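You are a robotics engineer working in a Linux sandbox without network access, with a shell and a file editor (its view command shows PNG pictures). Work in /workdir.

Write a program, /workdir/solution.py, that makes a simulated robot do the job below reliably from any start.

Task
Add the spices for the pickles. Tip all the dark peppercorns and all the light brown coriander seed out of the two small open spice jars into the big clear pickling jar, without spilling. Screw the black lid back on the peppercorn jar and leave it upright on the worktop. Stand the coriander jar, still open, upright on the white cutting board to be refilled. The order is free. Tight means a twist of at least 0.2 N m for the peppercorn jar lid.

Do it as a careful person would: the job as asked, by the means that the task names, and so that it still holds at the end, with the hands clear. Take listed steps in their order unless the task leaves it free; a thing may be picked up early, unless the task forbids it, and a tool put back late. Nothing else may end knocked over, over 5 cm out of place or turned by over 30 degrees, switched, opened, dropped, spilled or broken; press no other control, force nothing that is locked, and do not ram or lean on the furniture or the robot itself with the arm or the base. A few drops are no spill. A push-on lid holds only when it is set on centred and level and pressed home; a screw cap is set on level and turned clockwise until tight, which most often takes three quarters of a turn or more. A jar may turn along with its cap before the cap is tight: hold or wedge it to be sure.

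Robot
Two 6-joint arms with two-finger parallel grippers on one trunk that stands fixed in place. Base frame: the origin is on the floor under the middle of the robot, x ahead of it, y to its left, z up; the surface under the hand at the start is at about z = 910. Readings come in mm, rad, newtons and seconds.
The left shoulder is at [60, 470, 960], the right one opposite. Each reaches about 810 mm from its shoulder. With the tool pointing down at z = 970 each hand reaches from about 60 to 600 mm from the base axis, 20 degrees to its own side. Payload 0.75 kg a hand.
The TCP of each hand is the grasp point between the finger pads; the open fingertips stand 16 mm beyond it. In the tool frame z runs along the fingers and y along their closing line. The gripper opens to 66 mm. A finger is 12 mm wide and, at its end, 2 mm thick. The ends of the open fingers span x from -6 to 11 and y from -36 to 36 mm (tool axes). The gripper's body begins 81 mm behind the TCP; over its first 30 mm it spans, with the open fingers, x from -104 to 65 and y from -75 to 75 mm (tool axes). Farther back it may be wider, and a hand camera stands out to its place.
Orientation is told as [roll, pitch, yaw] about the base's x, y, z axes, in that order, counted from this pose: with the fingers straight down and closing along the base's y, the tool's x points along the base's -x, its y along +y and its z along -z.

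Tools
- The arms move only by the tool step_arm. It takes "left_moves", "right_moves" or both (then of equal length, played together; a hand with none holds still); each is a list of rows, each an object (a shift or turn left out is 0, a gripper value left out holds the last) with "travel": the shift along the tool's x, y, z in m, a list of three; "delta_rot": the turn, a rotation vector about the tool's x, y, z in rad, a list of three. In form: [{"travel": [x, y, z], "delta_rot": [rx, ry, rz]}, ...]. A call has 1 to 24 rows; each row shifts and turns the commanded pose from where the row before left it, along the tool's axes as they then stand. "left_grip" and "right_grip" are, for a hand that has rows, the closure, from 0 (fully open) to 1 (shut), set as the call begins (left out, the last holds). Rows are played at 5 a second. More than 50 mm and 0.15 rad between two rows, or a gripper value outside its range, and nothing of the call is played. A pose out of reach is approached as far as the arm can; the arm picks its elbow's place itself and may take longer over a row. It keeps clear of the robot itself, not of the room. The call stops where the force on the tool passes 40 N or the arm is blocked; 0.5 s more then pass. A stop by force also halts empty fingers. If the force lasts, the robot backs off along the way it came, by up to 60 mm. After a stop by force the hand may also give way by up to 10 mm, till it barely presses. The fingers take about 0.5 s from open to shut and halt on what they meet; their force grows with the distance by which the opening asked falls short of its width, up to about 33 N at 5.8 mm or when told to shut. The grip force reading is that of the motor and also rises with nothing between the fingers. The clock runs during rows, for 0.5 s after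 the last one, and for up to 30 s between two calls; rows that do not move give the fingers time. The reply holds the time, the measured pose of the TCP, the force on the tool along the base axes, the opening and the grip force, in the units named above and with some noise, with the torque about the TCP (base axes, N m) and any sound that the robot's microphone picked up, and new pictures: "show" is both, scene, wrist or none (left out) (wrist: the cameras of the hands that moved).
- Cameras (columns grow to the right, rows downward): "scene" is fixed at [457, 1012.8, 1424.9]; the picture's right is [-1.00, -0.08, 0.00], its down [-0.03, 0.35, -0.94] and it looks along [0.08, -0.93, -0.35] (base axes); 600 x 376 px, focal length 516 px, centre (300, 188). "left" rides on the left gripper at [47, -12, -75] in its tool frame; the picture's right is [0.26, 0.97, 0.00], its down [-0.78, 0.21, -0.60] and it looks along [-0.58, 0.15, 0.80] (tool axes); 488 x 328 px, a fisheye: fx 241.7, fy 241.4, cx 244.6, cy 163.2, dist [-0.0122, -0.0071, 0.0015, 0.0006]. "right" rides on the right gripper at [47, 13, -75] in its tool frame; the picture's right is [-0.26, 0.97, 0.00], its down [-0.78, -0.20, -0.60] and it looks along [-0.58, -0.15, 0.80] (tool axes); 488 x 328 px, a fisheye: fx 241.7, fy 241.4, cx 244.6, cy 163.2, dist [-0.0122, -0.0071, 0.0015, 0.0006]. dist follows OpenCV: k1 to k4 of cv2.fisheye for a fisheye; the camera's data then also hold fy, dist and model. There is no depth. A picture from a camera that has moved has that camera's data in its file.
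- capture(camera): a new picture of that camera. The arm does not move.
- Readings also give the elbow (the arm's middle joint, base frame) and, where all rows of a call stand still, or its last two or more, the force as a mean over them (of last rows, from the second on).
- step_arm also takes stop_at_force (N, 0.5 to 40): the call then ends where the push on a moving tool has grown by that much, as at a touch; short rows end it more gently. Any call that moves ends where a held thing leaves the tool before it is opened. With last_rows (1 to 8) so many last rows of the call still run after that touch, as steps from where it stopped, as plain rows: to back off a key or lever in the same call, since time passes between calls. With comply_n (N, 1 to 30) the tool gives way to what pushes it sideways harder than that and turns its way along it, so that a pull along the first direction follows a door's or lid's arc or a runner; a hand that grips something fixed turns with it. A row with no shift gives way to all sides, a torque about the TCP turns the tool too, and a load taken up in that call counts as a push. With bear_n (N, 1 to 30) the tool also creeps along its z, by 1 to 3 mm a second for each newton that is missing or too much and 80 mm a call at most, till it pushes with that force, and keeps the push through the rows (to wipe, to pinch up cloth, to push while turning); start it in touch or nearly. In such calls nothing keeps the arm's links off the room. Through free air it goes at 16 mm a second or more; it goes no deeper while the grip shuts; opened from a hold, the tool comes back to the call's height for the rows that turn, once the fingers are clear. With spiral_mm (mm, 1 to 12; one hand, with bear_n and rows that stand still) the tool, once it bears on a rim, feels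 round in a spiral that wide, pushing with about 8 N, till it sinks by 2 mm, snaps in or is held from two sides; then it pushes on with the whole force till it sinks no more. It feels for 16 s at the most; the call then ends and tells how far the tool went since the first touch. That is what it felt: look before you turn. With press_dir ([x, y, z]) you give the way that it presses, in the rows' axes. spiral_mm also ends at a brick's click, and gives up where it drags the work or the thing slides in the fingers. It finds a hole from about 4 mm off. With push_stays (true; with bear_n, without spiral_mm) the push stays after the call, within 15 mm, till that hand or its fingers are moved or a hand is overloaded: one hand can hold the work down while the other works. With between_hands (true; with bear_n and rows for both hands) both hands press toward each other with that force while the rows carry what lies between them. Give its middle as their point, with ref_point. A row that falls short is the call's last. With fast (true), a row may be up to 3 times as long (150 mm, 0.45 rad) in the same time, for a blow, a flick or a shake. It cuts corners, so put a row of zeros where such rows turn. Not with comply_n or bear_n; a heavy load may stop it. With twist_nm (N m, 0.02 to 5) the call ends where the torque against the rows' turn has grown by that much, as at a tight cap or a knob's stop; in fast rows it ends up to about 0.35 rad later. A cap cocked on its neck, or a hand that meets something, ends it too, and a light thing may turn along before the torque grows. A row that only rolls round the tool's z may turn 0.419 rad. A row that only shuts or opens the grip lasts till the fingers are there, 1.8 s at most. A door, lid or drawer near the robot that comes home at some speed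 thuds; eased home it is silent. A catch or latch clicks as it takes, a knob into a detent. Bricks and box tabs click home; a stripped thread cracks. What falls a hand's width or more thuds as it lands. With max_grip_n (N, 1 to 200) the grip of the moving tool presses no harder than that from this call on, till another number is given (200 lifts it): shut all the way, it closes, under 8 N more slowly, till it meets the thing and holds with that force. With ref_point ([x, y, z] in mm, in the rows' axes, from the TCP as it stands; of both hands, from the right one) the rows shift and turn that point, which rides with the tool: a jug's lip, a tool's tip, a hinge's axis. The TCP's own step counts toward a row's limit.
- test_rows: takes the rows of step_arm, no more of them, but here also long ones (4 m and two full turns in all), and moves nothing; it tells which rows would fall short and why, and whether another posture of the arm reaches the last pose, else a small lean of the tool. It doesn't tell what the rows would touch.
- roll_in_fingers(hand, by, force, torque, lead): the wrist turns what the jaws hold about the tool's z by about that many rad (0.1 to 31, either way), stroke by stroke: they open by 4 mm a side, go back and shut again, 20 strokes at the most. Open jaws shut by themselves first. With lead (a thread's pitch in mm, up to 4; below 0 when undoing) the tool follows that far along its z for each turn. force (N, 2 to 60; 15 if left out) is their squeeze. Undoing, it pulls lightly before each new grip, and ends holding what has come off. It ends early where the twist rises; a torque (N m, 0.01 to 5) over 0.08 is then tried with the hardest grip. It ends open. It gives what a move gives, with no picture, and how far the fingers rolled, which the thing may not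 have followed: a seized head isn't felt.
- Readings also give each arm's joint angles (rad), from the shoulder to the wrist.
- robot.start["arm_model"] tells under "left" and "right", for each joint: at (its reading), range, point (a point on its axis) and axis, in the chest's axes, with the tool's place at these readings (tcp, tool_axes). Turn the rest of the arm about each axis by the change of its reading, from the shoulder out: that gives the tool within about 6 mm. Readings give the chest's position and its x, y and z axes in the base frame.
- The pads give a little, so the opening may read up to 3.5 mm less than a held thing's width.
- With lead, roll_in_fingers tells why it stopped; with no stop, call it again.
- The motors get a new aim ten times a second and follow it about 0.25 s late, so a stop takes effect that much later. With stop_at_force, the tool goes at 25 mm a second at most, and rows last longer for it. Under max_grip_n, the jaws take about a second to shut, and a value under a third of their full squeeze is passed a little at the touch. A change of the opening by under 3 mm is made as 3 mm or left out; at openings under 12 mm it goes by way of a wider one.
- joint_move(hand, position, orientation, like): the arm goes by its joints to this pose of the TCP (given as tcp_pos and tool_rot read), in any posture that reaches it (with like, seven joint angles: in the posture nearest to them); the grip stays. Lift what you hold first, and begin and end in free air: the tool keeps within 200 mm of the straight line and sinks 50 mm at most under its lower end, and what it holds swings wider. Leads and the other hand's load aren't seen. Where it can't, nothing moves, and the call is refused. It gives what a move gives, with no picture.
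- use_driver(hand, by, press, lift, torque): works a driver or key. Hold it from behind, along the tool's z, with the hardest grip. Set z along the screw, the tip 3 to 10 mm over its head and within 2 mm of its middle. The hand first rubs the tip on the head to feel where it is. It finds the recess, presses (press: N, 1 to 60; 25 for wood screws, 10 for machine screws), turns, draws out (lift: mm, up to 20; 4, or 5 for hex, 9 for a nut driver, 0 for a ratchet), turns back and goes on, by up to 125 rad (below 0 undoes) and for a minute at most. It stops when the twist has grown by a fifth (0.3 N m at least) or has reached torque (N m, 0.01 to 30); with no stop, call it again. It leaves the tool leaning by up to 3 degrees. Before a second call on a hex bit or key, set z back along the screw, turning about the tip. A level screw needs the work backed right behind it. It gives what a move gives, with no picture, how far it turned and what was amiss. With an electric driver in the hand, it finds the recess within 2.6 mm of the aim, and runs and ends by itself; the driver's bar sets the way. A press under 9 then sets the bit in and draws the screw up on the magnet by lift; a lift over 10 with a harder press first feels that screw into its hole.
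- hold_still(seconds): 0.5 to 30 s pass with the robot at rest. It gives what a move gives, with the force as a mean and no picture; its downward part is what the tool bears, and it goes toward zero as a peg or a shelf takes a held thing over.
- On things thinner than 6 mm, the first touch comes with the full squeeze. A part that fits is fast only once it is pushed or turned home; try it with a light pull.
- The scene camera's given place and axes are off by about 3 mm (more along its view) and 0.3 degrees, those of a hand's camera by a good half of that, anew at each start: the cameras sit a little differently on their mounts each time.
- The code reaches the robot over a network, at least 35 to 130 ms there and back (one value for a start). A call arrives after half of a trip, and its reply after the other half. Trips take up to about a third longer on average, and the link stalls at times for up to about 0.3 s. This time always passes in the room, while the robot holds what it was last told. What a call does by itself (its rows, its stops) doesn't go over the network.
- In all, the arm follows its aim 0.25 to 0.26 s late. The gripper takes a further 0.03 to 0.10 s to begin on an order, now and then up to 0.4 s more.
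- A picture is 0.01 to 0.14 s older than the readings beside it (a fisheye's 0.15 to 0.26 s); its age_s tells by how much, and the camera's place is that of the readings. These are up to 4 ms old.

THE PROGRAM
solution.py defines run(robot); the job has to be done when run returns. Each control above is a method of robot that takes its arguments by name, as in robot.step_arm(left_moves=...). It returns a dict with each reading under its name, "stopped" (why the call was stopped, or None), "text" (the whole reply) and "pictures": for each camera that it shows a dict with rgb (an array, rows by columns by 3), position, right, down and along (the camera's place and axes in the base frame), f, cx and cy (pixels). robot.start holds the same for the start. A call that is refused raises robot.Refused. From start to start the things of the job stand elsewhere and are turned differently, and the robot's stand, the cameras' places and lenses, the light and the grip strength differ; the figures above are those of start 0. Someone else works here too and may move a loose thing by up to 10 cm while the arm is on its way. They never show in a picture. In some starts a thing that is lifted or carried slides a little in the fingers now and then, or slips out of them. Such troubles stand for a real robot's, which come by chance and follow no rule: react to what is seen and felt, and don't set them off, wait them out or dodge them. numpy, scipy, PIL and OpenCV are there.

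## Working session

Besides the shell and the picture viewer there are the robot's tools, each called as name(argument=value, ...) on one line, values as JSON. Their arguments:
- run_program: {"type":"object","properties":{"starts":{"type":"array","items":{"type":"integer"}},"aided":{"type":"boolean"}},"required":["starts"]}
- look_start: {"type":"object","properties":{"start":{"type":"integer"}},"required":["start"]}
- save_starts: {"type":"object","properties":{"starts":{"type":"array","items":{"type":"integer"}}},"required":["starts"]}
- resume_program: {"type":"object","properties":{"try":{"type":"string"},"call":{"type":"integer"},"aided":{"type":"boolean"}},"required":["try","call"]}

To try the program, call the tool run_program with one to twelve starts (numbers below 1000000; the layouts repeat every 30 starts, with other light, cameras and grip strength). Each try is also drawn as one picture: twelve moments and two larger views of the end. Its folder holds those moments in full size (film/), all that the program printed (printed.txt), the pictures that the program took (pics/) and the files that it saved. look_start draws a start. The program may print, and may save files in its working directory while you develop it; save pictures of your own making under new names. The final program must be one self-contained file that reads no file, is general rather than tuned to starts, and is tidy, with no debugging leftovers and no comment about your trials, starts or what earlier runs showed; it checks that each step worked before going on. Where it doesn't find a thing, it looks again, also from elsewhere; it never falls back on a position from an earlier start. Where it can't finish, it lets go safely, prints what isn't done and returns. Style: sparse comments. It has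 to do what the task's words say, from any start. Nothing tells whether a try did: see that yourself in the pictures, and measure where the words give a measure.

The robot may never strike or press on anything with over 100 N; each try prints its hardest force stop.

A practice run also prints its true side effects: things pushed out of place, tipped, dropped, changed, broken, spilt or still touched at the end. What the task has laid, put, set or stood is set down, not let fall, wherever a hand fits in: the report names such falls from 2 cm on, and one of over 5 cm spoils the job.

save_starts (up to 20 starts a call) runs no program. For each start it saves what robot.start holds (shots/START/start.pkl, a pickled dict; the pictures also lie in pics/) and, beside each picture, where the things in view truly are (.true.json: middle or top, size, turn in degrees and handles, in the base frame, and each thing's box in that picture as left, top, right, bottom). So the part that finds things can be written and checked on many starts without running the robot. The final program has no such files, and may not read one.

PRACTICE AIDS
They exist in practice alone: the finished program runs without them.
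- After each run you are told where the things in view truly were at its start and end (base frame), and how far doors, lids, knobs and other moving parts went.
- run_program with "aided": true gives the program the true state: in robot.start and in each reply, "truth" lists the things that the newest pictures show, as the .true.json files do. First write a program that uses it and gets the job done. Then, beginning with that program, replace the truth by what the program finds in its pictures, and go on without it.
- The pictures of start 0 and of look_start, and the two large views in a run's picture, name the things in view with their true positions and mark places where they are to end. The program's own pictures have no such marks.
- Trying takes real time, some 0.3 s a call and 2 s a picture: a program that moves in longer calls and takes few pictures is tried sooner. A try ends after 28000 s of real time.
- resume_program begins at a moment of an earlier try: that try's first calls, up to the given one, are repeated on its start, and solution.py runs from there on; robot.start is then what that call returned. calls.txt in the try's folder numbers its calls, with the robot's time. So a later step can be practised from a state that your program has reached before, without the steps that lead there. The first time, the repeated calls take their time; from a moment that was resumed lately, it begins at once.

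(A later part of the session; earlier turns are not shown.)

run_program(starts=[90,91,92,93,94,95,96,97,99,100], aided=true)

```text
start 90: the program ran to its end; ended at 623 s after 275 calls; force stops 0; side effects: pepper jar is still touched; pepper jar/cap is still touched; picture: runs/027_start90/film.png
truly, at the start (base frame, mm): peppercorn jar middle [492.0, 271.0, 956.0], turned 98.0 degrees; pickling jar middle [494.0, 95.0, 1005.0], turned -160.0 degrees; coriander jar middle [398.0, -175.0, 956.0], turned -99.0 degrees; peppercorn jar lid middle [380.0, 170.0, 917.0], turned -90.0 degrees; pickling cucumber middle [610.0, -287.0, 934.0], turned -132.0 degrees; top drawer middle [509.0, 478.0, 784.0], slid to 0.0 (shut 0.0, open 475.0); jar lid middle [650.0, 390.0, 916.0], turned -90.0 degrees
truly, at the end (base frame, mm): peppercorn jar middle [313.0, 102.0, 957.0], turned 43.0 degrees; pickling jar middle [494.0, 95.0, 1005.0], turned -160.0 degrees; coriander jar middle [398.0, -175.0, 956.0], turned -99.0 degrees; peppercorn jar lid middle [299.0, 156.0, 1104.0], turned 80.0 degrees; paper towel middle [663.0, -56.0, 910.0], its own corners [[561.0, 12.0, 910.0], [547.0, -97.0, 910.0], [765.0, -123.0, 910.0], [779.0, -14.0, 910.0]], 100% lying open; pickling cucumber middle [586.0, -189.0, 935.0], turned -112.0 degrees; paper towel roll middle [691.0, -81.0, 945.0], turned 177.0 degrees; pickling cucumber middle [617.0, -205.0, 934.0], turned -113.0 degrees
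truly, parts that move: top drawer slides from 0 (shut) to 475 (open) mm: 0 at the start, 0 to 0 on the way, 0 at the end; kitchen scale tare button slides from 0 (shut) to 2 (open) mm: -0 at the start, -0 to -0 on the way, -0 at the end; second drawer slides from 0 (shut) to 475 (open) mm: 0 at the start, 0 to 0 on the way, 0 at the end
Trouble: the black lid has slipped out of the fingers
Trouble: the lid does not go onto the neck
Trouble: the lid does not go onto the neck
EXC RuntimeError('dev time limit')

start 91: the program ran to its end; ended at 513 s after 259 calls; force stops 0; side effects: none; picture: runs/027_start91/film.png
truly, at the start (base frame, mm): peppercorn jar middle [438.0, 269.0, 956.0], turned 65.0 degrees; pickling jar middle [408.0, 15.0, 1005.0], turned -177.0 degrees; coriander jar middle [374.0, -153.0, 956.0], turned 25.0 degrees; cutting board top [649.0, -360.0, 920.0], turned -90.0 degrees; pickling cucumber middle [560.0, -337.0, 934.0], turned -132.0 degrees; kitchen scale tare button middle [574.0, 565.0, 929.0], slid to -0.0 (shut 0.0, open 2.0); pickling cucumber middle [536.0, -239.0, 935.0], turned -112.0 degrees; jar lid middle [600.0, 340.0, 916.0], turned -90.0 degrees; pickling cucumber middle [567.0, -255.0, 934.0], turned -113.0 degrees; peppercorn jar lid middle [330.0, 120.0, 917.0], turned -90.0 degrees; cutting board middle [649.0, -379.0, 915.0], turned -89.0 degrees; pickling cucumber middle [661.0, -361.0, 935.0], turned -174.0 degrees
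truly, at the end (base frame, mm): peppercorn jar middle [251.0, 103.0, 956.0], turned 35.0 degrees; pickling jar middle [408.0, 15.0, 1005.0], turned -177.0 degrees; coriander jar middle [374.0, -153.0, 956.0], turned 25.0 degrees; cutting board top [649.0, -360.0, 920.0], turned -90.0 degrees; pickling cucumber middle [560.0, -337.0, 934.0], turned -132.0 degrees; peppercorn jar lid middle [251.0, 103.0, 999.0], turned 113.0 degrees; pickling cucumber middle [536.0, -239.0, 935.0], turned -112.0 degrees; jar lid middle [600.0, 340.0, 916.0], turned -90.0 degrees; pickling cucumber middle [567.0, -255.0, 934.0], turned -113.0 degrees; top drawer middle [459.0, 428.0, 784.0], slid to 0.0 (shut 0.0, open 475.0); cutting board middle [649.0, -379.0, 915.0], turned -89.0 degrees; pickling cucumber middle [661.0, -361.0, 935.0], turned -174.0 degrees; pickling cucumber middle [659.0, -313.0, 936.0], turned 173.0 degrees
truly, parts that move: kitchen scale tare button slides from 0 (shut) to 2 (open) mm: -0 at the start, -0 to -0 on the way, -0 at the end; top drawer slides from 0 (shut) to 475 (open) mm: 0 at the start, 0 to 0 on the way, 0 at the end; second drawer slides from 0 (shut) to 475 (open) mm: 0 at the start, 0 to 0 on the way, 0 at the end
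Trouble: the lid does not go onto the neck
All done.

start 92: the program ran to its end; ended at 629 s after 296 calls; force stops 0; side effects: pepper jar is still touched; pepper jar/cap is still touched; picture: runs/027_start92/film.png
truly, at the start (base frame, mm): peppercorn jar middle [428.0, 315.0, 956.0], turned 157.0 degrees; pickling jar middle [504.0, 76.0, 1005.0], turned 25.0 degrees; coriander jar middle [366.0, -132.0, 956.0], turned -22.0 degrees; cutting board top [699.0, -310.0, 920.0], turned -90.0 degrees; peppercorn jar lid middle [380.0, 170.0, 917.0], turned -90.0 degrees; pickling cucumber middle [610.0, -287.0, 934.0], turned -132.0 degrees; top drawer middle [509.0, 478.0, 784.0], slid to 0.0 (shut 0.0, open 475.0); jar lid middle [650.0, 390.0, 916.0], turned -90.0 degrees
truly, at the end (base frame, mm): peppercorn jar middle [330.0, 228.0, 957.0], turned 143.0 degrees; pickling jar middle [504.0, 76.0, 1005.0], turned 25.0 degrees; coriander jar middle [366.0, -132.0, 956.0], turned -22.0 degrees; cutting board top [699.0, -310.0, 920.0], turned -90.0 degrees; peppercorn jar lid middle [323.0, 218.0, 1010.0], turned 102.0 degrees; jar lid middle [650.0, 390.0, 916.0], turned -90.0 degrees; paper towel middle [663.0, -56.0, 910.0], its own corners [[561.0, 12.0, 910.0], [547.0, -97.0, 910.0], [765.0, -123.0, 910.0], [779.0, -14.0, 910.0]], 100% lying open
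truly, parts that move: top drawer slides from 0 (shut) to 475 (open) mm: 0 at the start, 0 to 0 on the way, 0 at the end; kitchen scale tare button slides from 0 (shut) to 2 (open) mm: -0 at the start, -0 to -0 on the way, -0 at the end
Trouble: the lid could not be gripped on the jar
Trouble: the lid is not where it was thought to be
Trouble: the lid does not go onto the neck
EXC RuntimeError('dev time limit')

start 93: the program ran to its end; ended at 625 s after 282 calls; force stops 0; side effects: none; picture: runs/027_start93/film.png
truly, at the start (base frame, mm): peppercorn jar middle [410.0, 227.0, 956.0], turned 93.0 degrees; pickling jar middle [472.0, 14.0, 1005.0], turned 79.0 degrees; coriander jar middle [465.0, -210.0, 956.0], turned 103.0 degrees; cutting board top [699.0, -360.0, 920.0], turned -90.0 degrees; pickling cucumber middle [610.0, -337.0, 934.0], turned -132.0 degrees; pickling cucumber middle [586.0, -239.0, 935.0], turned -112.0 degrees; top drawer middle [509.0, 428.0, 784.0], slid to 0.0 (shut 0.0, open 475.0); peppercorn jar lid middle [380.0, 120.0, 917.0], turned -90.0 degrees; pickling cucumber middle [617.0, -255.0, 934.0], turned -113.0 degrees; jar lid middle [650.0, 340.0, 916.0], turned -90.0 degrees
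truly, at the end (base frame, mm): peppercorn jar middle [411.0, 226.0, 956.0], turned 92.0 degrees; pickling jar middle [472.0, 14.0, 1005.0], turned 79.0 degrees; coriander jar middle [465.0, -210.0, 956.0], turned 103.0 degrees; cutting board top [699.0, -360.0, 920.0], turned -90.0 degrees; coriander jar lid middle [355.0, -80.0, 917.0], turned -90.0 degrees; top drawer middle [509.0, 428.0, 784.0], slid to 0.0 (shut 0.0, open 475.0)
truly, parts that move: top drawer slides from 0 (shut) to 475 (open) mm: 0 at the start, 0 to 0 on the way, 0 at the end; kitchen scale tare button slides from 0 (shut) to 2 (open) mm: -0 at the start, -0 to -0 on the way, -0 at the end
Trouble: the black lid has slipped out of the fingers
Trouble: the black lid is not seen where it was
Trouble: the black lid is not found
Trouble: the black lid is not found
Trouble: the black lid is not found
EXC RuntimeError('dev time limit')

start 94: the program ran to its end; ended at 411 s after 221 calls; force stops 0; side effects: none; picture: runs/027_start94/film.png
truly, at the start (base frame, mm): peppercorn jar middle [490.0, 182.0, 956.0], turned 95.0 degrees; pickling jar middle [516.0, 13.0, 1005.0], turned -91.0 degrees; coriander jar middle [437.0, -204.0, 956.0], turned -53.0 degrees; cutting board top [749.0, -310.0, 920.0], turned -90.0 degrees; peppercorn jar lid middle [430.0, 170.0, 917.0], turned -90.0 degrees
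truly, at the end (base frame, mm): peppercorn jar middle [356.0, 103.0, 956.0], turned 58.0 degrees; pickling jar middle [516.0, 13.0, 1005.0], turned -91.0 degrees; coriander jar middle [437.0, -204.0, 956.0], turned -53.0 degrees; cutting board top [749.0, -310.0, 920.0], turned -90.0 degrees; peppercorn jar lid middle [356.0, 103.0, 999.0], turned 37.0 degrees
truly, parts that move: top drawer slides from 0 (shut) to 475 (open) mm: 0 at the start, 0 to 0 on the way, 0 at the end; second drawer slides from 0 (shut) to 475 (open) mm: 0 at the start, 0 to 0 on the way, 0 at the end; kitchen scale tare button slides from 0 (shut) to 2 (open) mm: -0 at the start, -0 to -0 on the way, -0 at the end
Trouble: stopped in row 4 (left hand): the held thing left the tool; the commanded pose is now the measured one
Trouble: stopped in row 4 (left hand): the held thing left the tool; the commanded pose is now the measured one
All done.

start 95: the program ran to its end; ended at 616 s after 347 calls; force stops 0; side effects: none; picture: runs/027_start95/film.png
truly, at the start (base frame, mm): peppercorn jar middle [500.0, 226.0, 956.0], turned 37.0 degrees; pickling jar middle [519.0, 62.0, 1005.0], turned 91.0 degrees; coriander jar middle [487.0, -173.0, 956.0], turned 34.0 degrees; cutting board top [749.0, -260.0, 920.0], turned -90.0 degrees; peppercorn jar lid middle [430.0, 220.0, 917.0], turned -90.0 degrees
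truly, at the end (base frame, mm): peppercorn jar middle [357.0, 152.0, 956.0], turned 18.0 degrees; pickling jar middle [519.0, 62.0, 1005.0], turned 91.0 degrees; coriander jar middle [487.0, -173.0, 956.0], turned 34.0 degrees; cutting board top [749.0, -260.0, 920.0], turned -90.0 degrees; peppercorn jar lid middle [357.0, 152.0, 999.0], turned 55.0 degrees
truly, parts that move: top drawer slides from 0 (shut) to 475 (open) mm: 0 at the start, 0 to 0 on the way, 0 at the end; second drawer slides from 0 (shut) to 475 (open) mm: 0 at the start, 0 to 0 on the way, 0 at the end; kitchen scale tare button slides from 0 (shut) to 2 (open) mm: -0 at the start, -0 to -0 on the way, -0 at the end
Trouble: the black lid has slipped out of the fingers
Trouble: the lid does not go onto the neck
All done.

start 96: the program ran to its end; ended at 622 s after 302 calls; force stops 1, the hardest at 40 N; side effects: pepper jar is still touched; picture: runs/027_start96/film.png
truly, at the start (base frame, mm): peppercorn jar middle [445.0, 140.0, 956.0], turned -60.0 degrees; pickling jar middle [550.0, -64.0, 1005.0], turned -169.0 degrees; coriander jar middle [540.0, -268.0, 956.0], turned -39.0 degrees; cutting board top [749.0, -460.0, 920.0], turned -90.0 degrees; coriander jar lid middle [405.0, -180.0, 917.0], turned -90.0 degrees; pickling cucumber middle [636.0, -339.0, 935.0], turned -112.0 degrees; pickling cucumber middle [660.0, -437.0, 934.0], turned -132.0 degrees; pickling cucumber middle [667.0, -355.0, 934.0], turned -113.0 degrees
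truly, at the end (base frame, mm): peppercorn jar middle [451.0, 133.0, 957.0], turned -62.0 degrees; pickling jar middle [550.0, -64.0, 1005.0], turned -169.0 degrees; coriander jar middle [540.0, -268.0, 956.0], turned -39.0 degrees; cutting board top [749.0, -460.0, 920.0], turned -90.0 degrees; peppercorn jar lid middle [447.0, 141.0, 1011.0], turned 171.0 degrees; jar lid middle [700.0, 240.0, 916.0], turned -90.0 degrees; coriander jar lid middle [405.0, -180.0, 917.0], turned -90.0 degrees; ramekin middle [845.0, 240.0, 933.0], turned -90.0 degrees; wooden spoon middle [800.0, 355.0, 918.0], turned 0.0 degrees; paper towel middle [713.0, -206.0, 910.0], its own corners [[611.0, -138.0, 910.0], [597.0, -247.0, 910.0], [815.0, -273.0, 910.0], [829.0, -164.0, 910.0]], 100% lying open
truly, parts that move: kitchen scale tare button slides from 0 (shut) to 2 (open) mm: -0 at the start, -0 to -0 on the way, -0 at the end; top drawer slides from 0 (shut) to 475 (open) mm: 0 at the start, 0 to 0 on the way, 0 at the end; second drawer slides from 0 (shut) to 475 (open) mm: 0 at the start, 0 to 0 on the way, 0 at the end
Trouble: the black lid has slipped out of the fingers
Trouble: stopped in row 1 (left hand): the force on the tool passed its limit at 40 N (the readings are from after the stop); the commanded pose is now the measured one
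Trouble: the lid is not where it was thought to be
Trouble: the black lid is not seen where it was
EXC RuntimeError('dev time limit')

start 97: the program ran to its end; ended at 357 s after 196 calls; force stops 0; side effects: none; picture: runs/027_start97/film.png
truly, at the start (base frame, mm): peppercorn jar middle [464.0, 227.0, 956.0], turned 138.0 degrees; pickling jar middle [468.0, 33.0, 1005.0], turned 85.0 degrees; coriander jar middle [441.0, -121.0, 956.0], turned 159.0 degrees; cutting board top [699.0, -310.0, 920.0], turned -90.0 degrees; peppercorn jar lid middle [380.0, 170.0, 917.0], turned -90.0 degrees; pickling cucumber middle [610.0, -287.0, 934.0], turned -132.0 degrees; top drawer middle [509.0, 478.0, 784.0], slid to 0.0 (shut 0.0, open 475.0); jar lid middle [650.0, 390.0, 916.0], turned -90.0 degrees
truly, at the end (base frame, mm): peppercorn jar middle [313.0, 230.0, 956.0], turned 130.0 degrees; pickling jar middle [468.0, 33.0, 1005.0], turned 85.0 degrees; coriander jar middle [441.0, -121.0, 956.0], turned 159.0 degrees; cutting board top [699.0, -310.0, 920.0], turned -90.0 degrees; peppercorn jar lid middle [313.0, 230.0, 999.0], turned -127.0 degrees; pickling cucumber middle [610.0, -287.0, 934.0], turned -132.0 degrees; jar lid middle [650.0, 390.0, 916.0], turned -90.0 degrees
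truly, parts that move: top drawer slides from 0 (shut) to 475 (open) mm: 0 at the start, 0 to 0 on the way, 0 at the end; kitchen scale tare button slides from 0 (shut) to 2 (open) mm: -0 at the start, -0 to -0 on the way, -0 at the end; second drawer slides from 0 (shut) to 475 (open) mm: 0 at the start, 0 to 0 on the way, 0 at the end
All done.

start 99: the program ran to its end; ended at 621 s after 316 calls; force stops 0; side effects: none; picture: runs/027_start99/film.png
truly, at the start (base frame, mm): peppercorn jar middle [430.0, 229.0, 956.0], turned 98.0 degrees; pickling jar middle [409.0, 40.0, 1005.0], turned -1.0 degrees; coriander jar middle [427.0, -159.0, 956.0], turned -3.0 degrees; cutting board top [649.0, -310.0, 920.0], turned -90.0 degrees; peppercorn jar lid middle [330.0, 170.0, 917.0], turned -90.0 degrees; kitchen scale tare button middle [574.0, 615.0, 929.0], slid to -0.0 (shut 0.0, open 2.0); pickling cucumber middle [560.0, -287.0, 934.0], turned -132.0 degrees; jar lid middle [600.0, 390.0, 916.0], turned -90.0 degrees; pickling cucumber middle [567.0, -205.0, 934.0], turned -113.0 degrees; cutting board middle [649.0, -329.0, 915.0], turned -89.0 degrees
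truly, at the end (base frame, mm): peppercorn jar middle [238.0, 138.0, 956.0], turned 73.0 degrees; pickling jar middle [409.0, 40.0, 1005.0], turned -1.0 degrees; coriander jar middle [427.0, -159.0, 956.0], turned -3.0 degrees; peppercorn jar lid middle [238.0, 138.0, 999.0], turned -168.0 degrees; coriander jar lid middle [305.0, -30.0, 917.0], turned -90.0 degrees; jar lid middle [600.0, 390.0, 916.0], turned -90.0 degrees; top drawer middle [459.0, 478.0, 784.0], slid to 0.0 (shut 0.0, open 475.0); paper towel middle [613.0, -56.0, 910.0], its own corners [[511.0, 12.0, 910.0], [497.0, -97.0, 910.0], [715.0, -123.0, 910.0], [729.0, -14.0, 910.0]], 100% lying open
truly, parts that move: kitchen scale tare button slides from 0 (shut) to 2 (open) mm: -0 at the start, -0 to -0 on the way, -0 at the end; top drawer slides from 0 (shut) to 475 (open) mm: 0 at the start, 0 to 0 on the way, 0 at the end; second drawer slides from 0 (shut) to 475 (open) mm: 0 at the start, 0 to 0 on the way, 0 at the end
Trouble: the black lid has slipped out of the fingers
Trouble: the lid does not go onto the neck
EXC RuntimeError('dev time limit')

start 100: the program ran to its end; ended at 417 s after 219 calls; force stops 0; side effects: none; picture: runs/027_start100/film.png
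truly, at the start (base frame, mm): peppercorn jar middle [547.0, 301.0, 956.0], turned -65.0 degrees; pickling jar middle [558.0, 56.0, 1005.0], turned -86.0 degrees; coriander jar middle [452.0, -210.0, 956.0], turned 138.0 degrees; cutting board top [749.0, -360.0, 920.0], turned -90.0 degrees; peppercorn jar lid middle [430.0, 120.0, 917.0], turned -90.0 degrees; pickling cucumber middle [660.0, -337.0, 934.0], turned -132.0 degrees; kitchen scale tare button middle [674.0, 565.0, 929.0], slid to -0.0 (shut 0.0, open 2.0)
truly, at the end (base frame, mm): peppercorn jar middle [361.0, 71.0, 956.0], turned -67.0 degrees; pickling jar middle [558.0, 56.0, 1005.0], turned -86.0 degrees; coriander jar middle [452.0, -210.0, 956.0], turned 138.0 degrees; cutting board top [749.0, -360.0, 920.0], turned -90.0 degrees; peppercorn jar lid middle [361.0, 71.0, 999.0], turned -114.0 degrees; pickling cucumber middle [660.0, -337.0, 934.0], turned -132.0 degrees
truly, parts that move: kitchen scale tare button slides from 0 (shut) to 2 (open) mm: -0 at the start, -0 to -0 on the way, -0 at the end; top drawer slides from 0 (shut) to 475 (open) mm: 0 at the start, 0 to 0 on the way, 0 at the end; second drawer slides from 0 (shut) to 475 (open) mm: 0 at the start, 0 to 0 on the way, 0 at the end
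All done.
```

```bash
cd /workdir/dev; for s in 90 91 92 93 94 95 96 97 99 100; do echo "== $s"; grep -E "DROP|OFF|PRINT|pin ring|pin top|FEEL|search (black lid|capped jar) (3|18)" ../runs/027_start$s/dbg.txt | sed -e 's/  */ /g; s/stopped in row . (left hand): //; s/the commanded.*\] F/F/; s/peppercorn jar/PJ/; s/black lid/BL/; s/ Mz.*tcp//; s/ 910\. *\]/]/; s/\[ /[/g; s/ \]/]/g; s/it sank and bears again, or is held from two sides.*\] F/SANK F/; s/PRINT Trouble//; s/^[0-9]* [0-9]*s //' | cut -c1-90 | awk '!(/pin top/ && p){print} {p=/pin top/}' | head -22; done
```

```text
== 90
search BL 18 140 0.40 [382.1 170.1] err [2.1 0.1] 
DROP at [320.6 173.3 1127.8] jar [312.5 106.1]
: the BL has slipped out of the fingers
search capped jar 3 112 0.20 [312.2 102.] err [2.2 -1.] 
search capped jar 3 12 0.12 [309.4 103.4] err [-0.6 0.4] 
search BL 3 112 0.58 [299.3 193.] err [3.3 -1.] tilt 180
OFF [3.3 0.6 0.] 3.821105017967314
pin ring 0.46 [2.4 1.3 0.] err [1.6 -1.7] z 957 t 0
FEEL left 3 [] F [0.0, -3.8, 5.2] [301.1 104.4 1022.] roll -161
FEEL left 5 [] F [8.1, -15.9, 15.2] [290.2 104. 1022.] roll -163
: the lid does not go onto the neck
OFF [0. 0. 0.] 0.0
pin ring 0.45 [1.2 0.5 0.] err [2. -1.5] z 957 t 0
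FEEL left 3 [] F [4.1, -8.7, 8.8] [303.3 100.7 1023.] roll -162
FEEL left 5 [] F [4.1, -13.3, 10.3] [293.4 101. 1022.6] roll -163
: the lid does not go onto the neck
OFF [0. 0. 0.] 0.0
PRINT EXC RuntimeError('dev time limit')
== 91
search BL 18 140 0.37 [329.9 117.9] err [-0.1 -2.1] 
OFF [-2.6 -2. 0.] 3.0887022722588267
pin ring 0.50 [1.8 -0.2 0.] err [0.8 -4.3] z 957 t 0
FEEL left 3 [] F [2.3, -1.6, 18.1] [250.6 94.9 1020.2] roll -160
FEEL left 5 [] F [-9.7, 20.1, 7.1] [257.9 94.8 1020.5] roll -156
: the lid does not go onto the neck
OFF [0. 0. 0.] -0.0
pin ring 0.48 [1.3 -1. 0.] err [0.5 -4.1] z 957 t 0
pin top 0.57 [0.4 -0.4 0.] err [0.9 -2.9] z 1001 t 0
PRINT All done.
== 92
search BL 18 140 0.39 [381.1 170.5] err [1.1 0.5] 
OFF [-2.3 -4.1 0.] -3.553643185835716
pin ring 0.37 [-1.1 -3.2 0.] err [1.8 -0.2] z 957 t 1
pin top 0.58 [10.5 0.7 0.] err [32.2 36.4] z 917 t 180
: the lid could not be gripped on the jar
search capped jar 3 112 0.14 [332.8 230.4] err [1.8 2.4] 
: the lid is not where it was thought to be
search capped jar 3 12 0.11 [332.4 229.8] err [1.4 1.8] 
search BL 3 112 0.44 [309.7 182.8] err [2.7 -1.2] tilt 180
OFF [0. 0. 0.] 0.0
pin ring 0.31 [0.1 -1.4 0.] err [1.6 -1.1] z 956 t 0
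FEEL left 3 [] F [-7.9, 0.6, 12.4] [332.6 226.6 1021.1] roll -155
FEEL left 5 [] F [15.0, -11.2, 19.8] [325.4 216.6 1021.3] roll -159
: the lid does not go onto the neck
OFF [0. 0. 0.] 0.0
pin ring 0.33 [2.4 1.2 0.] err [1.5 -0.4] z 957 t 1
FEEL left 3 [] F [-5.0, 1.8, 20.4] [333.7 228.6 1020.3] roll -154
FEEL left 5 [] F [13.9, -11.0, 15.6] [323.4 219.2 1020.6] roll -158
PRINT EXC RuntimeError('dev time limit')
== 93
search BL 18 140 0.43 [382.1 120.] err [2.1 0.] 
DROP at [441.3 261.4 1121.] jar [414.4 227.5]
: the BL has slipped out of the fingers
search capped jar 3 112 0.20 [413.3 225.5] err [2.3 -0.5] 
search capped jar 3 12 0.16 [412.4 227.1] err [1.4 1.1] 
search BL 3 112 0.14 [421. 167.8] err [-362. -226.2] tilt 90
: the BL is not seen where it was
search capped jar 18 12 0.13 [412.8 224.6] err [1.8 -1.4] 
search BL 18 140 0.15 [568.3 -120.7] err [-214.7 -514.7] tilt 90
: the BL is not found
search capped jar 18 12 0.15 [412.1 226.9] err [1.1 0.9] 
search BL 18 140 0.14 [569.9 -204.7] err [-213.1 -598.7] tilt 90
: the BL is not found
search capped jar 18 12 0.17 [414.1 224.6] err [3.1 -1.4] 
search BL 18 140 0.14 [570.7 -203.2] err [-212.3 -597.2] tilt 90
: the BL is not found
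PRINT EXC RuntimeError('dev time limit')
== 94
search BL 18 140 0.38 [431.6 167.6] err [1.6 -2.4] 
FEEL left the held thing left the tool; F [-1.6, 0.6, -1.3] [459.1 152.5 1042.6] roll 112
: the held thing left the tool; the commanded pose is now the measured one
FEEL left the held thing left the tool; F [-2.2, 0.8, -1.7] [490.8 176.1 1000.4] roll 133
: the held thing left the tool; the commanded pose is now the measured one
OFF [0.1 4.5 0.] 0.3369370080121845
pin ring 0.41 [4.1 2.6 0.] err [2.3 -4.] z 957 t 1
FEEL left 3 [] F [15.6, -12.3, 20.8] [360.5 95.3 1014.4] roll -159
pin top 0.76 [1.4 -0.7 0.] err [1.6 -3.3] z 1001 t 0
PRINT All done.
== 95
search BL 18 140 0.36 [429.9 221.9] err [-0.1 1.9] 
DROP at [429.8 220.1 1041.2] jar [359.5 148.6]
: the BL has slipped out of the fingers
search capped jar 3 112 0.17 [363. 149.8] err [0. 0.8] 
search capped jar 3 12 0.10 [363. 152.2] err [0. 3.2] 
search BL 3 112 0.58 [429.7 220.7] err [-0.3 1.7] 
OFF [3.3 -3.1 0.] 4.957298006967578
pin ring 0.42 [1.9 -0.9 0.] err [1.2 1.] z 957 t 1
FEEL left 3 [] F [-9.5, 5.3, 6.6] [364.9 153.8 1021.5] roll -163
FEEL left 5 SANK F [8.4, -9.3, 10.4] [355.4 154.8 1013.4] roll -164
: the lid does not go onto the neck
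OFF [0. 0. 0.] 0.0
pin ring 0.37 [1.6 -1.2 0.] err [0. 0.1] z 957 t 1
FEEL left 3 SANK F [-5.2, 6.0, -3.5] [356.8 149.5 1016.8] roll -164
pin top 0.64 [-1.9 2. 0.] err [-2. 3.2] z 1004 t 20
PRINT All done.
== 96
search BL 18 140 0.46 [425.5 18.1] err [-4.5 -1.9] 
DROP at [504.3 178.7 1031.1] jar [437.4 133.8]
: the BL has slipped out of the fingers
search capped jar 3 112 0.14 [441.2 137.] err [-5.8 -2.] 
search capped jar 3 12 0.11 [443.1 136.1] err [-3.9 -2.9] 
search BL 3 112 0.59 [475.2 217.] err [-3.8 -3.] tilt 180
OFF [-3.3 -1. 0.] 0.04445807002657087
pin ring 0.31 [-4.1 -1. 0.] err [-6.8 -0.6] z 957 t 0
FEEL left 3 [] F [0.6, -0.9, 14.9] [446.9 134.5 1019.4] roll -163
FEEL left 5 [] F [-22.7, 17.1, 7.2] [451.5 134.8 1019.] roll -161
FEEL left the force on the tool passed its limit at 40 N (the readings [] F [-17.2, 14.6, 
: the force on the tool passed its limit at 40 N (the readings are from after the stop); t
search capped jar 3 112 0.29 [456.8 138.2] err [5.8 1.2] 
: the lid is not where it was thought to be
search capped jar 3 12 0.28 [455.6 137.8] err [4.6 0.8] 
search BL 3 112 0.14 [544. 117.7] err [83. -22.3] tilt 180
: the BL is not seen where it was
search capped jar 18 12 0.25 [458.3 135.1] err [7.3 -1.9] 
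pin top 0.96 [1.8 -5.4 0.] err [-8.8 0.1] z 1011 t 179
PRINT EXC RuntimeError('dev time limit')
== 97
search BL 18 140 0.43 [379.2 174.1] err [-0.8 4.1] 
OFF [-4.3 1.9 0.] 1.3212917675408775
pin ring 0.47 [1.4 0.2 0.] err [-1.9 1.6] z 957 t 2
FEEL left 3 [] F [9.5, -0.5, 25.8] [313.7 226. 1019.] roll -157
FEEL left 5 [] F [-5.2, 3.5, 9.2] [311.6 230.9 1014.8] roll -151
pin top 0.50 [-0.6 1.8 0.] err [-0.9 2.6] z 1002 t 1
PRINT All done.
== 99
search BL 18 140 0.35 [331.6 170.9] err [1.6 0.9] 
DROP at [287.2 163.6 1052.] jar [245.8 130.4]
: the BL has slipped out of the fingers
search capped jar 3 112 0.16 [247.8 134.4] err [1.8 -0.6] 
search capped jar 3 13 0.20 [247.8 134.1] err [1.8 -0.9] 
search BL 3 112 0.55 [285.9 163.2] err [1.9 -0.8] 
OFF [0.4 4.6 0.] -0.39339333652971575
pin ring 0.41 [1.8 2.3 0.] err [1.2 -0.9] z 957 t 1
FEEL left 3 [] F [3.3, -5.3, 10.4] [240.4 134.9 1019.4] roll -161
FEEL left 5 [] F [8.7, -2.2, 10.1] [238.4 130.9 1019.1] roll -167
: the lid does not go onto the neck
OFF [0. 0. 0.] -0.0
pin ring 0.44 [1.8 1.8 0.] err [1.2 -1.] z 957 t 1
FEEL left 3 [] F [9.0, -16.4, 14.8] [240.3 136.5 1011.8] roll -162
pin top 0.63 [0.6 0.5 0.] err [1.3 0.8] z 1001 t 0
PRINT EXC RuntimeError('dev time limit')
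== 100
search BL 18 140 0.41 [430.1 122.5] err [0.1 2.5] 
OFF [-1.6 2.6 0.] 2.4901896869624265
pin ring 0.34 [2.5 0.9 0.] err [0.8 -0.1] z 957 t 0
FEEL left 3 [] F [-5.7, 4.4, 4.5] [361.6 67.4 1019.7] roll -158
FEEL left 5 [] F [-10.7, 17.5, 8.0] [360.4 71.3 1014.4] roll -157
pin top 0.80 [2. 3.8 0.] err [-0.6 2.6] z 1002 t 0
PRINT All done.
```

```bash
cd /workdir/dev; ls; wc -l src/*; cat build.sh; cat src/a_geom.py src/b_view.py
```

```text
build.sh
cal.pkl
capsum.py
d.sh
devwrap.py
e_job_old.py
ed.py
exp1.py
exp10.py
exp2.py
exp3.py
exp4.py
exp5.py
exp6.py
exp7.py
exp8.py
exp9.py
holderviews.pkl
kin.py
lay.py
lib.py
mklie.py
mkpour.py
mkregrip.py
mkseat.py
mksv.py
mode_cap.py
mode_lie.py
replay.py
room.pkl
sheet.py
show.py
slips.py
src
src_v1
src_v2
src_v3
sv.py
t1.py
t10.py
t11.py
t12.py
t13.py
t14.py
t15.py
t16.py
t17.py
t18.py
t19.py
t2.py
t20.py
t21.py
t22.py
t23.py
t24.py
t25.py
t26.py
t27.py
t28.py
t29.py
t3.py
t30.py
t31.py
t32.py
t33.py
t34.py
t35.py
t36.py
t37.py
t38.py
t39.py
t4.py
t40.py
t41.py
t42.py
t43.py
t44.py
t45.py
t46.py
t47.py
t48.py
t49.py
t5.py
t50.py
t51.py
t52.py
t53.py
t54.py
t55.py
t56.py
t57.py
t58.py
t59.py
t6.py
t60.py
t61.py
t62.py
t63.py
t64.py
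t65.py
t66.py
t7.py
t8.py
t9.py
trace.py
v.pkl
vis0.py
yaw.py
  141 src/a_geom.py
  224 src/b_view.py
  177 src/c_arm.py
  213 src/d_scene.py
  196 src/e_plan.py
  602 src/f_job.py
 1553 total
#!/bin/bash
cd /workdir/dev
cat src/[a-y]_*.py $1 devwrap.py > ../solution.py && python3 -m py_compile ../solution.py
"""Tip two spice jars into the pickling jar, cap the peppercorn jar, stand the other on the board.

Lengths are in mm. The arms are first calibrated on the worktop's own pattern; all later places are
in that corrected frame.
"""
import functools
import itertools
import math

import cv2
import numpy as np
from scipy import ndimage, optimize
from scipy.spatial.transform import Rotation

DEG = math.pi / 180
UP = np.array([0.0, 0.0, 1.0])
FINGERS_DOWN = np.diag([-1.0, 1.0, -1.0])
TOP = 910.0


class Trouble(Exception):
    """A step cannot be done or did not work."""


# ---------------------------------------------------------------- geometry

def unit(v):
    v = np.asarray(v, float)
    return v / np.linalg.norm(v, axis=-1, keepdims=True)


def rot(v):
    return cv2.Rodrigues(np.array(v, float))[0]


def rotvec(R):
    return Rotation.from_matrix(R).as_rotvec()


def pose(R, p):
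    T = np.eye(4)
    T[:3, :3] = R
    T[:3, 3] = p
    return T


def inv(T):
    return pose(T[:3, :3].T, -T[:3, :3].T @ T[:3, 3])


def apply(T, points):
    return np.asarray(points, float) @ T[:3, :3].T + T[:3, 3]


def shifted(T, d):
    return pose(T[:3, :3], T[:3, 3] + d)


def nudged(T, d):
    return pose(rot(d[3:]) @ T[:3, :3], T[:3, 3] + d[:3])


def difference(A, B):
    """The shift and turn that `nudged` needs to bring B to A."""
    return np.r_[A[:3, 3] - B[:3, 3], rotvec(A[:3, :3] @ B[:3, :3].T)]


def at(xy, height):
    return np.array([xy[0], xy[1], TOP + height])


def heading(azimuth):
    return np.array([math.cos(azimuth), math.sin(azimuth), 0.0])


def tool_frame(azimuth, dip, roll=0.0):
    """Fingers toward `azimuth` and `dip` below level; at roll 0 the hand camera is underneath."""
    return rot(UP * azimuth) @ rot([0, dip + math.pi / 2, 0]) @ rot(UP * roll)


def line(A, B, step=20.0, turn=0.1):
    """Poses from A (left out) straight to B."""
    d = difference(B, A)
    n = max(1, math.ceil(np.linalg.norm(d[:3]) / step), math.ceil(np.linalg.norm(d[3:]) / turn))
    return [nudged(A, d * k / n) for k in range(1, n + 1)]


def about_y(a):
    c, s = math.cos(a), math.sin(a)
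    return np.array([[c, 0, s], [0, 1, 0], [-s, 0, c]])


def about_z(a):
    c, s = math.cos(a), math.sin(a)
    return np.array([[c, -s, 0], [s, c, 0], [0, 0, 1]])


class Chain:
    """An elbow-up arm with a spherical wrist.

    Angles: heading, upper arm from the vertical, elbow, forearm roll, wrist bend, tool roll.
    """

    def __init__(self, model, chest):
        joints = [k for k, axis in enumerate(model["axis"]) if np.linalg.norm(axis) > 0.5]
        points = np.array(model["point"])[joints] + chest
        tcp = np.array(model["tcp"]) + chest
        self.shoulder = points[1]
        self.upper, self.fore, self.tool = np.linalg.norm(
            np.diff([points[1], points[2], points[4], tcp], axis=0), axis=1)
        u, _, vt = np.linalg.svd(np.array(model["tool_axes"]).T)
        self.home = self.inverse(pose(u @ vt, tcp))
        turns = np.array([rotvec(self.forward(self.home + 0.1 * step)[:3, :3] @ (u @ vt).T)
                          for step in np.eye(6)])
        sign = np.sign(np.sum(turns * np.array(model["axis"])[joints], axis=1))
        travel = np.array(model["range"])[joints] - np.array(model["at"])[joints][:, None]
        self.low, self.high = np.sort(self.home[:, None] + sign[:, None] * travel, axis=1).T

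    def links(self, a):
        """Elbow, wrist and tool pose."""
        plane = about_z(a[0])
        elbow = self.shoulder + self.upper * (plane @ about_y(a[1]))[:, 2]
        forearm = plane @ about_y(a[1] + a[2])
        wrist = elbow + self.fore * forearm[:, 2]
        R = forearm @ about_z(a[3]) @ about_y(a[4]) @ about_z(a[5])
        return elbow, wrist, pose(R, wrist + self.tool * R[:, 2])

    def forward(self, a):
        return self.links(a)[2]

    def inverse(self, T):
        """Angles with the wrist bent forward; out of reach, the elbow comes back straight."""
        x, y, z = T[:3, 3] - self.tool * T[:3, 2] - self.shoulder
        out = math.hypot(x, y)
        cosine = (out ** 2 + z ** 2 - self.upper ** 2 - self.fore ** 2) / (2 * self.upper * self.fore)
        elbow = math.acos(max(-1.0, min(1.0, cosine)))
        lean = math.atan2(out, z) - math.atan2(self.fore * math.sin(elbow),
                                               self.upper + self.fore * math.cos(elbow))
        W = (about_z(math.atan2(y, x)) @ about_y(lean + elbow)).T @ T[:3, :3]
        return np.array([math.atan2(y, x), lean, elbow, math.atan2(W[1, 2], W[0, 2]),
                         math.acos(max(-1.0, min(1.0, W[2, 2]))), math.atan2(W[2, 1], -W[2, 0])])


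# ---------------------------------------------------------------- pictures

class View:
    """A hand camera's picture, with the camera's best known pose T."""

    def __init__(self, picture, arm, angles):
        self.arm, self.angles = arm, angles
        self.T = arm.camera(angles)
        self.rgb = np.ascontiguousarray(picture["rgb"][..., :3])
        self.gray = cv2.cvtColor(self.rgb, cv2.COLOR_RGB2GRAY).astype(np.float32)
        self.focal = np.array([picture["f"], picture.get("fy", picture["f"])])
        self.centre = np.array([picture["cx"], picture["cy"]])
        self.dist = np.array(picture.get("dist", np.zeros(4)))
        self.colour = blur(np.log(self.rgb + 15.0), 0.7)
        self.edges = functools.cache(lambda scale: edge_field(self.colour, scale))

    def stretch(self, angle):
        k, square = self.dist, angle * angle
        return 1 + square * (k[0] + square * (k[1] + square * (k[2] + square * k[3])))

    def local(self, points):
        return (points - self.T[:3, 3]) @ self.T[:3, :3]

    def project(self, points):
        p = self.local(points)
        off = np.hypot(p[..., 0], p[..., 1]) + 1e-9
        angle = np.arctan2(off, p[..., 2])
        scale = angle * self.stretch(np.minimum(angle, 1.3)) / off
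        return p[..., :2] * scale[..., None] * self.focal + self.centre

    def rays(self, pixels):
        """Directions in the base frame."""
        m = (pixels - self.centre) / self.focal
        off = np.linalg.norm(m, axis=-1) + 1e-9
        angle = off
        for _ in range(4):
            angle = off / self.stretch(angle)
        return np.concatenate([m * (np.sin(angle) / off)[..., None], np.cos(angle)[..., None]],
                              -1) @ self.T[:3, :3].T

    def sample(self, image, points):
        """The image's values at a 2-D array of points, and which of them the fingers leave in view."""
        pixels = self.project(points).astype(np.float32)
        return (cv2.remap(image, pixels, None, cv2.INTER_LINEAR),
                cv2.remap(self.arm.window, pixels, None, cv2.INTER_NEAREST) > 0)


class Grid:
    """Square cells on a level plane; rows run along x."""

    def __init__(self, low, high, cell):
        self.low, self.cell = np.array(low, float), cell
        self.xy = np.dstack(np.meshgrid(np.arange(low[0], high[0], cell),
                                        np.arange(low[1], high[1], cell), indexing="ij"))
        self.shape = self.xy.shape[:2]

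    def points(self, height=0.0):
        return np.dstack([self.xy, np.full(self.shape, TOP + height)])

    def place(self, index):
        return self.low + self.cell * np.asarray(index, float)

    def index(self, xy):
        return (np.asarray(xy)[..., :2] - self.low) / self.cell

    def flatten(self, view, image, height=0.0):
        """The image as seen from straight above, and where that is to be trusted."""
        points = self.points(height)
        values, seen = view.sample(image, points)
        return values, seen & (unit(view.T[:3, 3] - points)[..., 2] > 0.4)


WORKTOP = Grid((200, -760), (900, 640), 2.0)


def blur(image, sigma):
    return cv2.GaussianBlur(np.asarray(image, np.float32), (0, 0), sigma)


def local_mean(image, seen, sigma):
    return blur(image * seen, sigma) / (blur(seen, sigma) + 1e-4)


def disc(radius):
    return cv2.getStructuringElement(cv2.MORPH_ELLIPSE, (2 * int(radius) + 1,) * 2)


def shrunk(mask, radius):
    return cv2.erode(mask.astype(np.uint8), disc(radius), borderValue=0) > 0


def grown(mask, radius):
    return cv2.dilate(mask.astype(np.uint8), disc(radius)) > 0


def edge_field(colour, scale):
    """At each pixel the edge's direction, with its angle doubled, as long as the edge stands out."""
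    if scale > 1:
        colour = blur(colour, math.sqrt(scale ** 2 - 1))
    gx, gy = cv2.Sobel(colour, -1, 1, 0) * scale / 8, cv2.Sobel(colour, -1, 0, 1) * scale / 8
    xx, xy, yy = (blur(product.mean(axis=2), 0.6 * scale) for product in (gx * gx, gx * gy, gy * gy))
    field = np.dstack([yy - xx, -2 * xy]) / (xx + yy + 0.05 ** 2 + 0.5 * blur(xx + yy, 4 * scale))[..., None]
    return field - 0.7 * blur(field, 5 * scale)


def pattern(gray, seen):
    """The fine pattern of a flattened picture, whatever its brightness."""
    log = np.log(gray + 10)
    return (local_mean(log, seen, 0.7) - local_mean(log, seen, 6)) * seen


def finger_window(views):
    """Pixels that the open fingers and the lens hood leave free: the others are dark in every view."""
    bright = np.percentile([blur(v.gray, 1) / np.percentile(v.gray, 80) for v in views], 85, axis=0)
    dark = grown(shrunk(bright < 0.42, 3), 3).astype(np.uint8)
    for outline in cv2.findContours(dark, cv2.RETR_EXTERNAL, cv2.CHAIN_APPROX_SIMPLE)[0]:
        if cv2.boundingRect(outline)[2] < dark.shape[1] / 2:
            cv2.fillConvexPoly(dark, cv2.convexHull(outline), 1)
    return shrunk(dark == 0, 3).astype(np.uint8)


# ---------------------------------------------------------------- calibration

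ERROR_SPREAD = np.r_[np.array([2, 1, 1, 5, 2, 4]) * DEG,        # joint zeros
                     5, 5, 12, np.array([0.5, 0.5, 0.1]) * DEG,  # place of the arm's foot
                     2, 2, 2, np.full(3, 0.25 * DEG)]            # camera on its mount
VIEW_SPREAD = np.repeat([0.6, 0.1 * DEG], 3)


def worktop_features(view):
    gray, seen = WORKTOP.flatten(view, view.gray)
    image = np.clip(128 + 250 * pattern(gray, seen), 0, 255).astype(np.uint8)
    finder = cv2.SIFT_create(1200, contrastThreshold=0.03, sigma=1.2, enable_precise_upscale=True)
    keys, looks = finder.detectAndCompute(image, shrunk(seen, 4).astype(np.uint8))
    return WORKTOP.place(np.reshape([key.pt[::-1] for key in keys], (-1, 2))), looks


def shared_points(views, reach):
    """For each two views, the rays along which both see the same specks of the worktop."""
    features = [worktop_features(view) for view in views]
    pairs = []
    for i, j in itertools.combinations(range(len(views)), 2):
        (a, looks_a), (b, looks_b) = features[i], features[j]
        if min(len(a), len(b)) < 20:
            continue
        near = (np.linalg.norm(a[:, None] - b[None], axis=2) < reach).astype(np.uint8)
        found = [m[0] for m in cv2.BFMatcher().knnMatch(looks_a, looks_b, 2, mask=near)
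                 if m and m[0].distance < min(280, 0.8 * m[-1].distance if len(m) > 1 else 280)]
        if len(found) < 15:
            continue
        a, b = a[[m.queryIdx for m in found]], b[[m.trainIdx for m in found]]
        good = cv2.findHomography(a, b, cv2.RANSAC, 2.5)[1].ravel() > 0
        if good.sum() >= 15:
            rays = [unit(views[k].local(np.c_[xy[good], np.full(good.sum(), TOP)]))
                    for k, xy in ((i, a), (j, b))]
            pairs.append((i, j, *rays))
    return pairs


def on_worktop(camera, rays):
    d = rays @ camera[:3, :3].T
    return camera[:3, 3] + d * ((TOP - camera[2, 3]) / d[:, 2])[:, None]


def mismatch(A, B, rays_a, rays_b):
    """How far, in about pixels, camera B's rays miss where camera A's rays meet the worktop."""
    return 240 * (unit((on_worktop(A, rays_a) - B[:3, 3]) @ B[:3, :3]) - rays_b)


def adjust(arms, views, pairs, slacks):
    """Fit the arms' errors and the views' poses so that the shared points agree."""
    first = 6 * len(views)
    size = len(ERROR_SPREAD)
    steps = np.diag(VIEW_SPREAD / 100)
    for slack in slacks:
        H = np.zeros((first + size * len(arms),) * 2)
        g = np.zeros(len(H))

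        def add(columns, J, residual, weight=1.0):
            H[np.ix_(columns, columns)] += (J.T * weight) @ J
            g[columns] += (J.T * weight) @ residual

        own = {arm: first + size * k + np.arange(size) for k, arm in enumerate(arms)}
        for arm in arms:
            add(own[arm], np.diag(1 / ERROR_SPREAD), arm.error / ERROR_SPREAD)
        for k, view in enumerate(views):
            model = view.arm.camera(view.angles)
            J = np.transpose([difference(view.arm.camera(view.angles, view.arm.error + step), model)
                              for step in np.diag(ERROR_SPREAD / 100)]) / (ERROR_SPREAD / 100)
            add(np.r_[6 * k:6 * k + 6, own[view.arm]], np.c_[np.eye(6), -J] / VIEW_SPREAD[:, None],
                difference(view.T, model) / VIEW_SPREAD)
        misses = []
        for i, j, a, b in pairs:
            A, B = views[i].T, views[j].T
            miss = mismatch(A, B, a, b)
            moved = ([mismatch(nudged(A, step), B, a, b) for step in steps]
                     + [mismatch(A, nudged(B, step), a, b) for step in steps])
            J = (np.array(moved) - miss).reshape(12, -1).T / np.tile(VIEW_SPREAD / 100, 2)
            misses.append(np.linalg.norm(miss, axis=1))
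            add(np.r_[6 * i:6 * i + 6, 6 * j:6 * j + 6], J, miss.ravel(),
                np.repeat(1 / (1 + (misses[-1] / slack) ** 2), 3))
        change = -np.linalg.solve(H, g)
        for k, view in enumerate(views):
            view.T = nudged(view.T, change[6 * k:6 * k + 6])
        for arm in arms:
            arm.error = arm.error + change[own[arm]]
    return float(np.median(np.concatenate(misses)))


def calibrate(arms, views):
    """Fit the arms' errors; returns the specks that were seen to lie in the worktop's plane."""
    for arm in arms:
        arm.window = finger_window([view for view in views if view.arm is arm])
    for reach, slacks in ((200, (50, 20, 5, 2, 1)), (12, (2, 1, 0.5, 0.5))):
        pairs = shared_points(views, reach)
        if len(pairs) < len(views):
            raise Trouble("the worktop's pattern is not seen well enough to calibrate the arms")
        miss = adjust(arms, views, pairs, slacks)
    if miss > 1:
        raise Trouble("the pictures of the worktop do not agree")
    return np.vstack([on_worktop(views[i].T, a)[np.linalg.norm(mismatch(views[i].T, views[j].T, a, b), axis=1) < 1]
                      for i, j, a, b in pairs])
```

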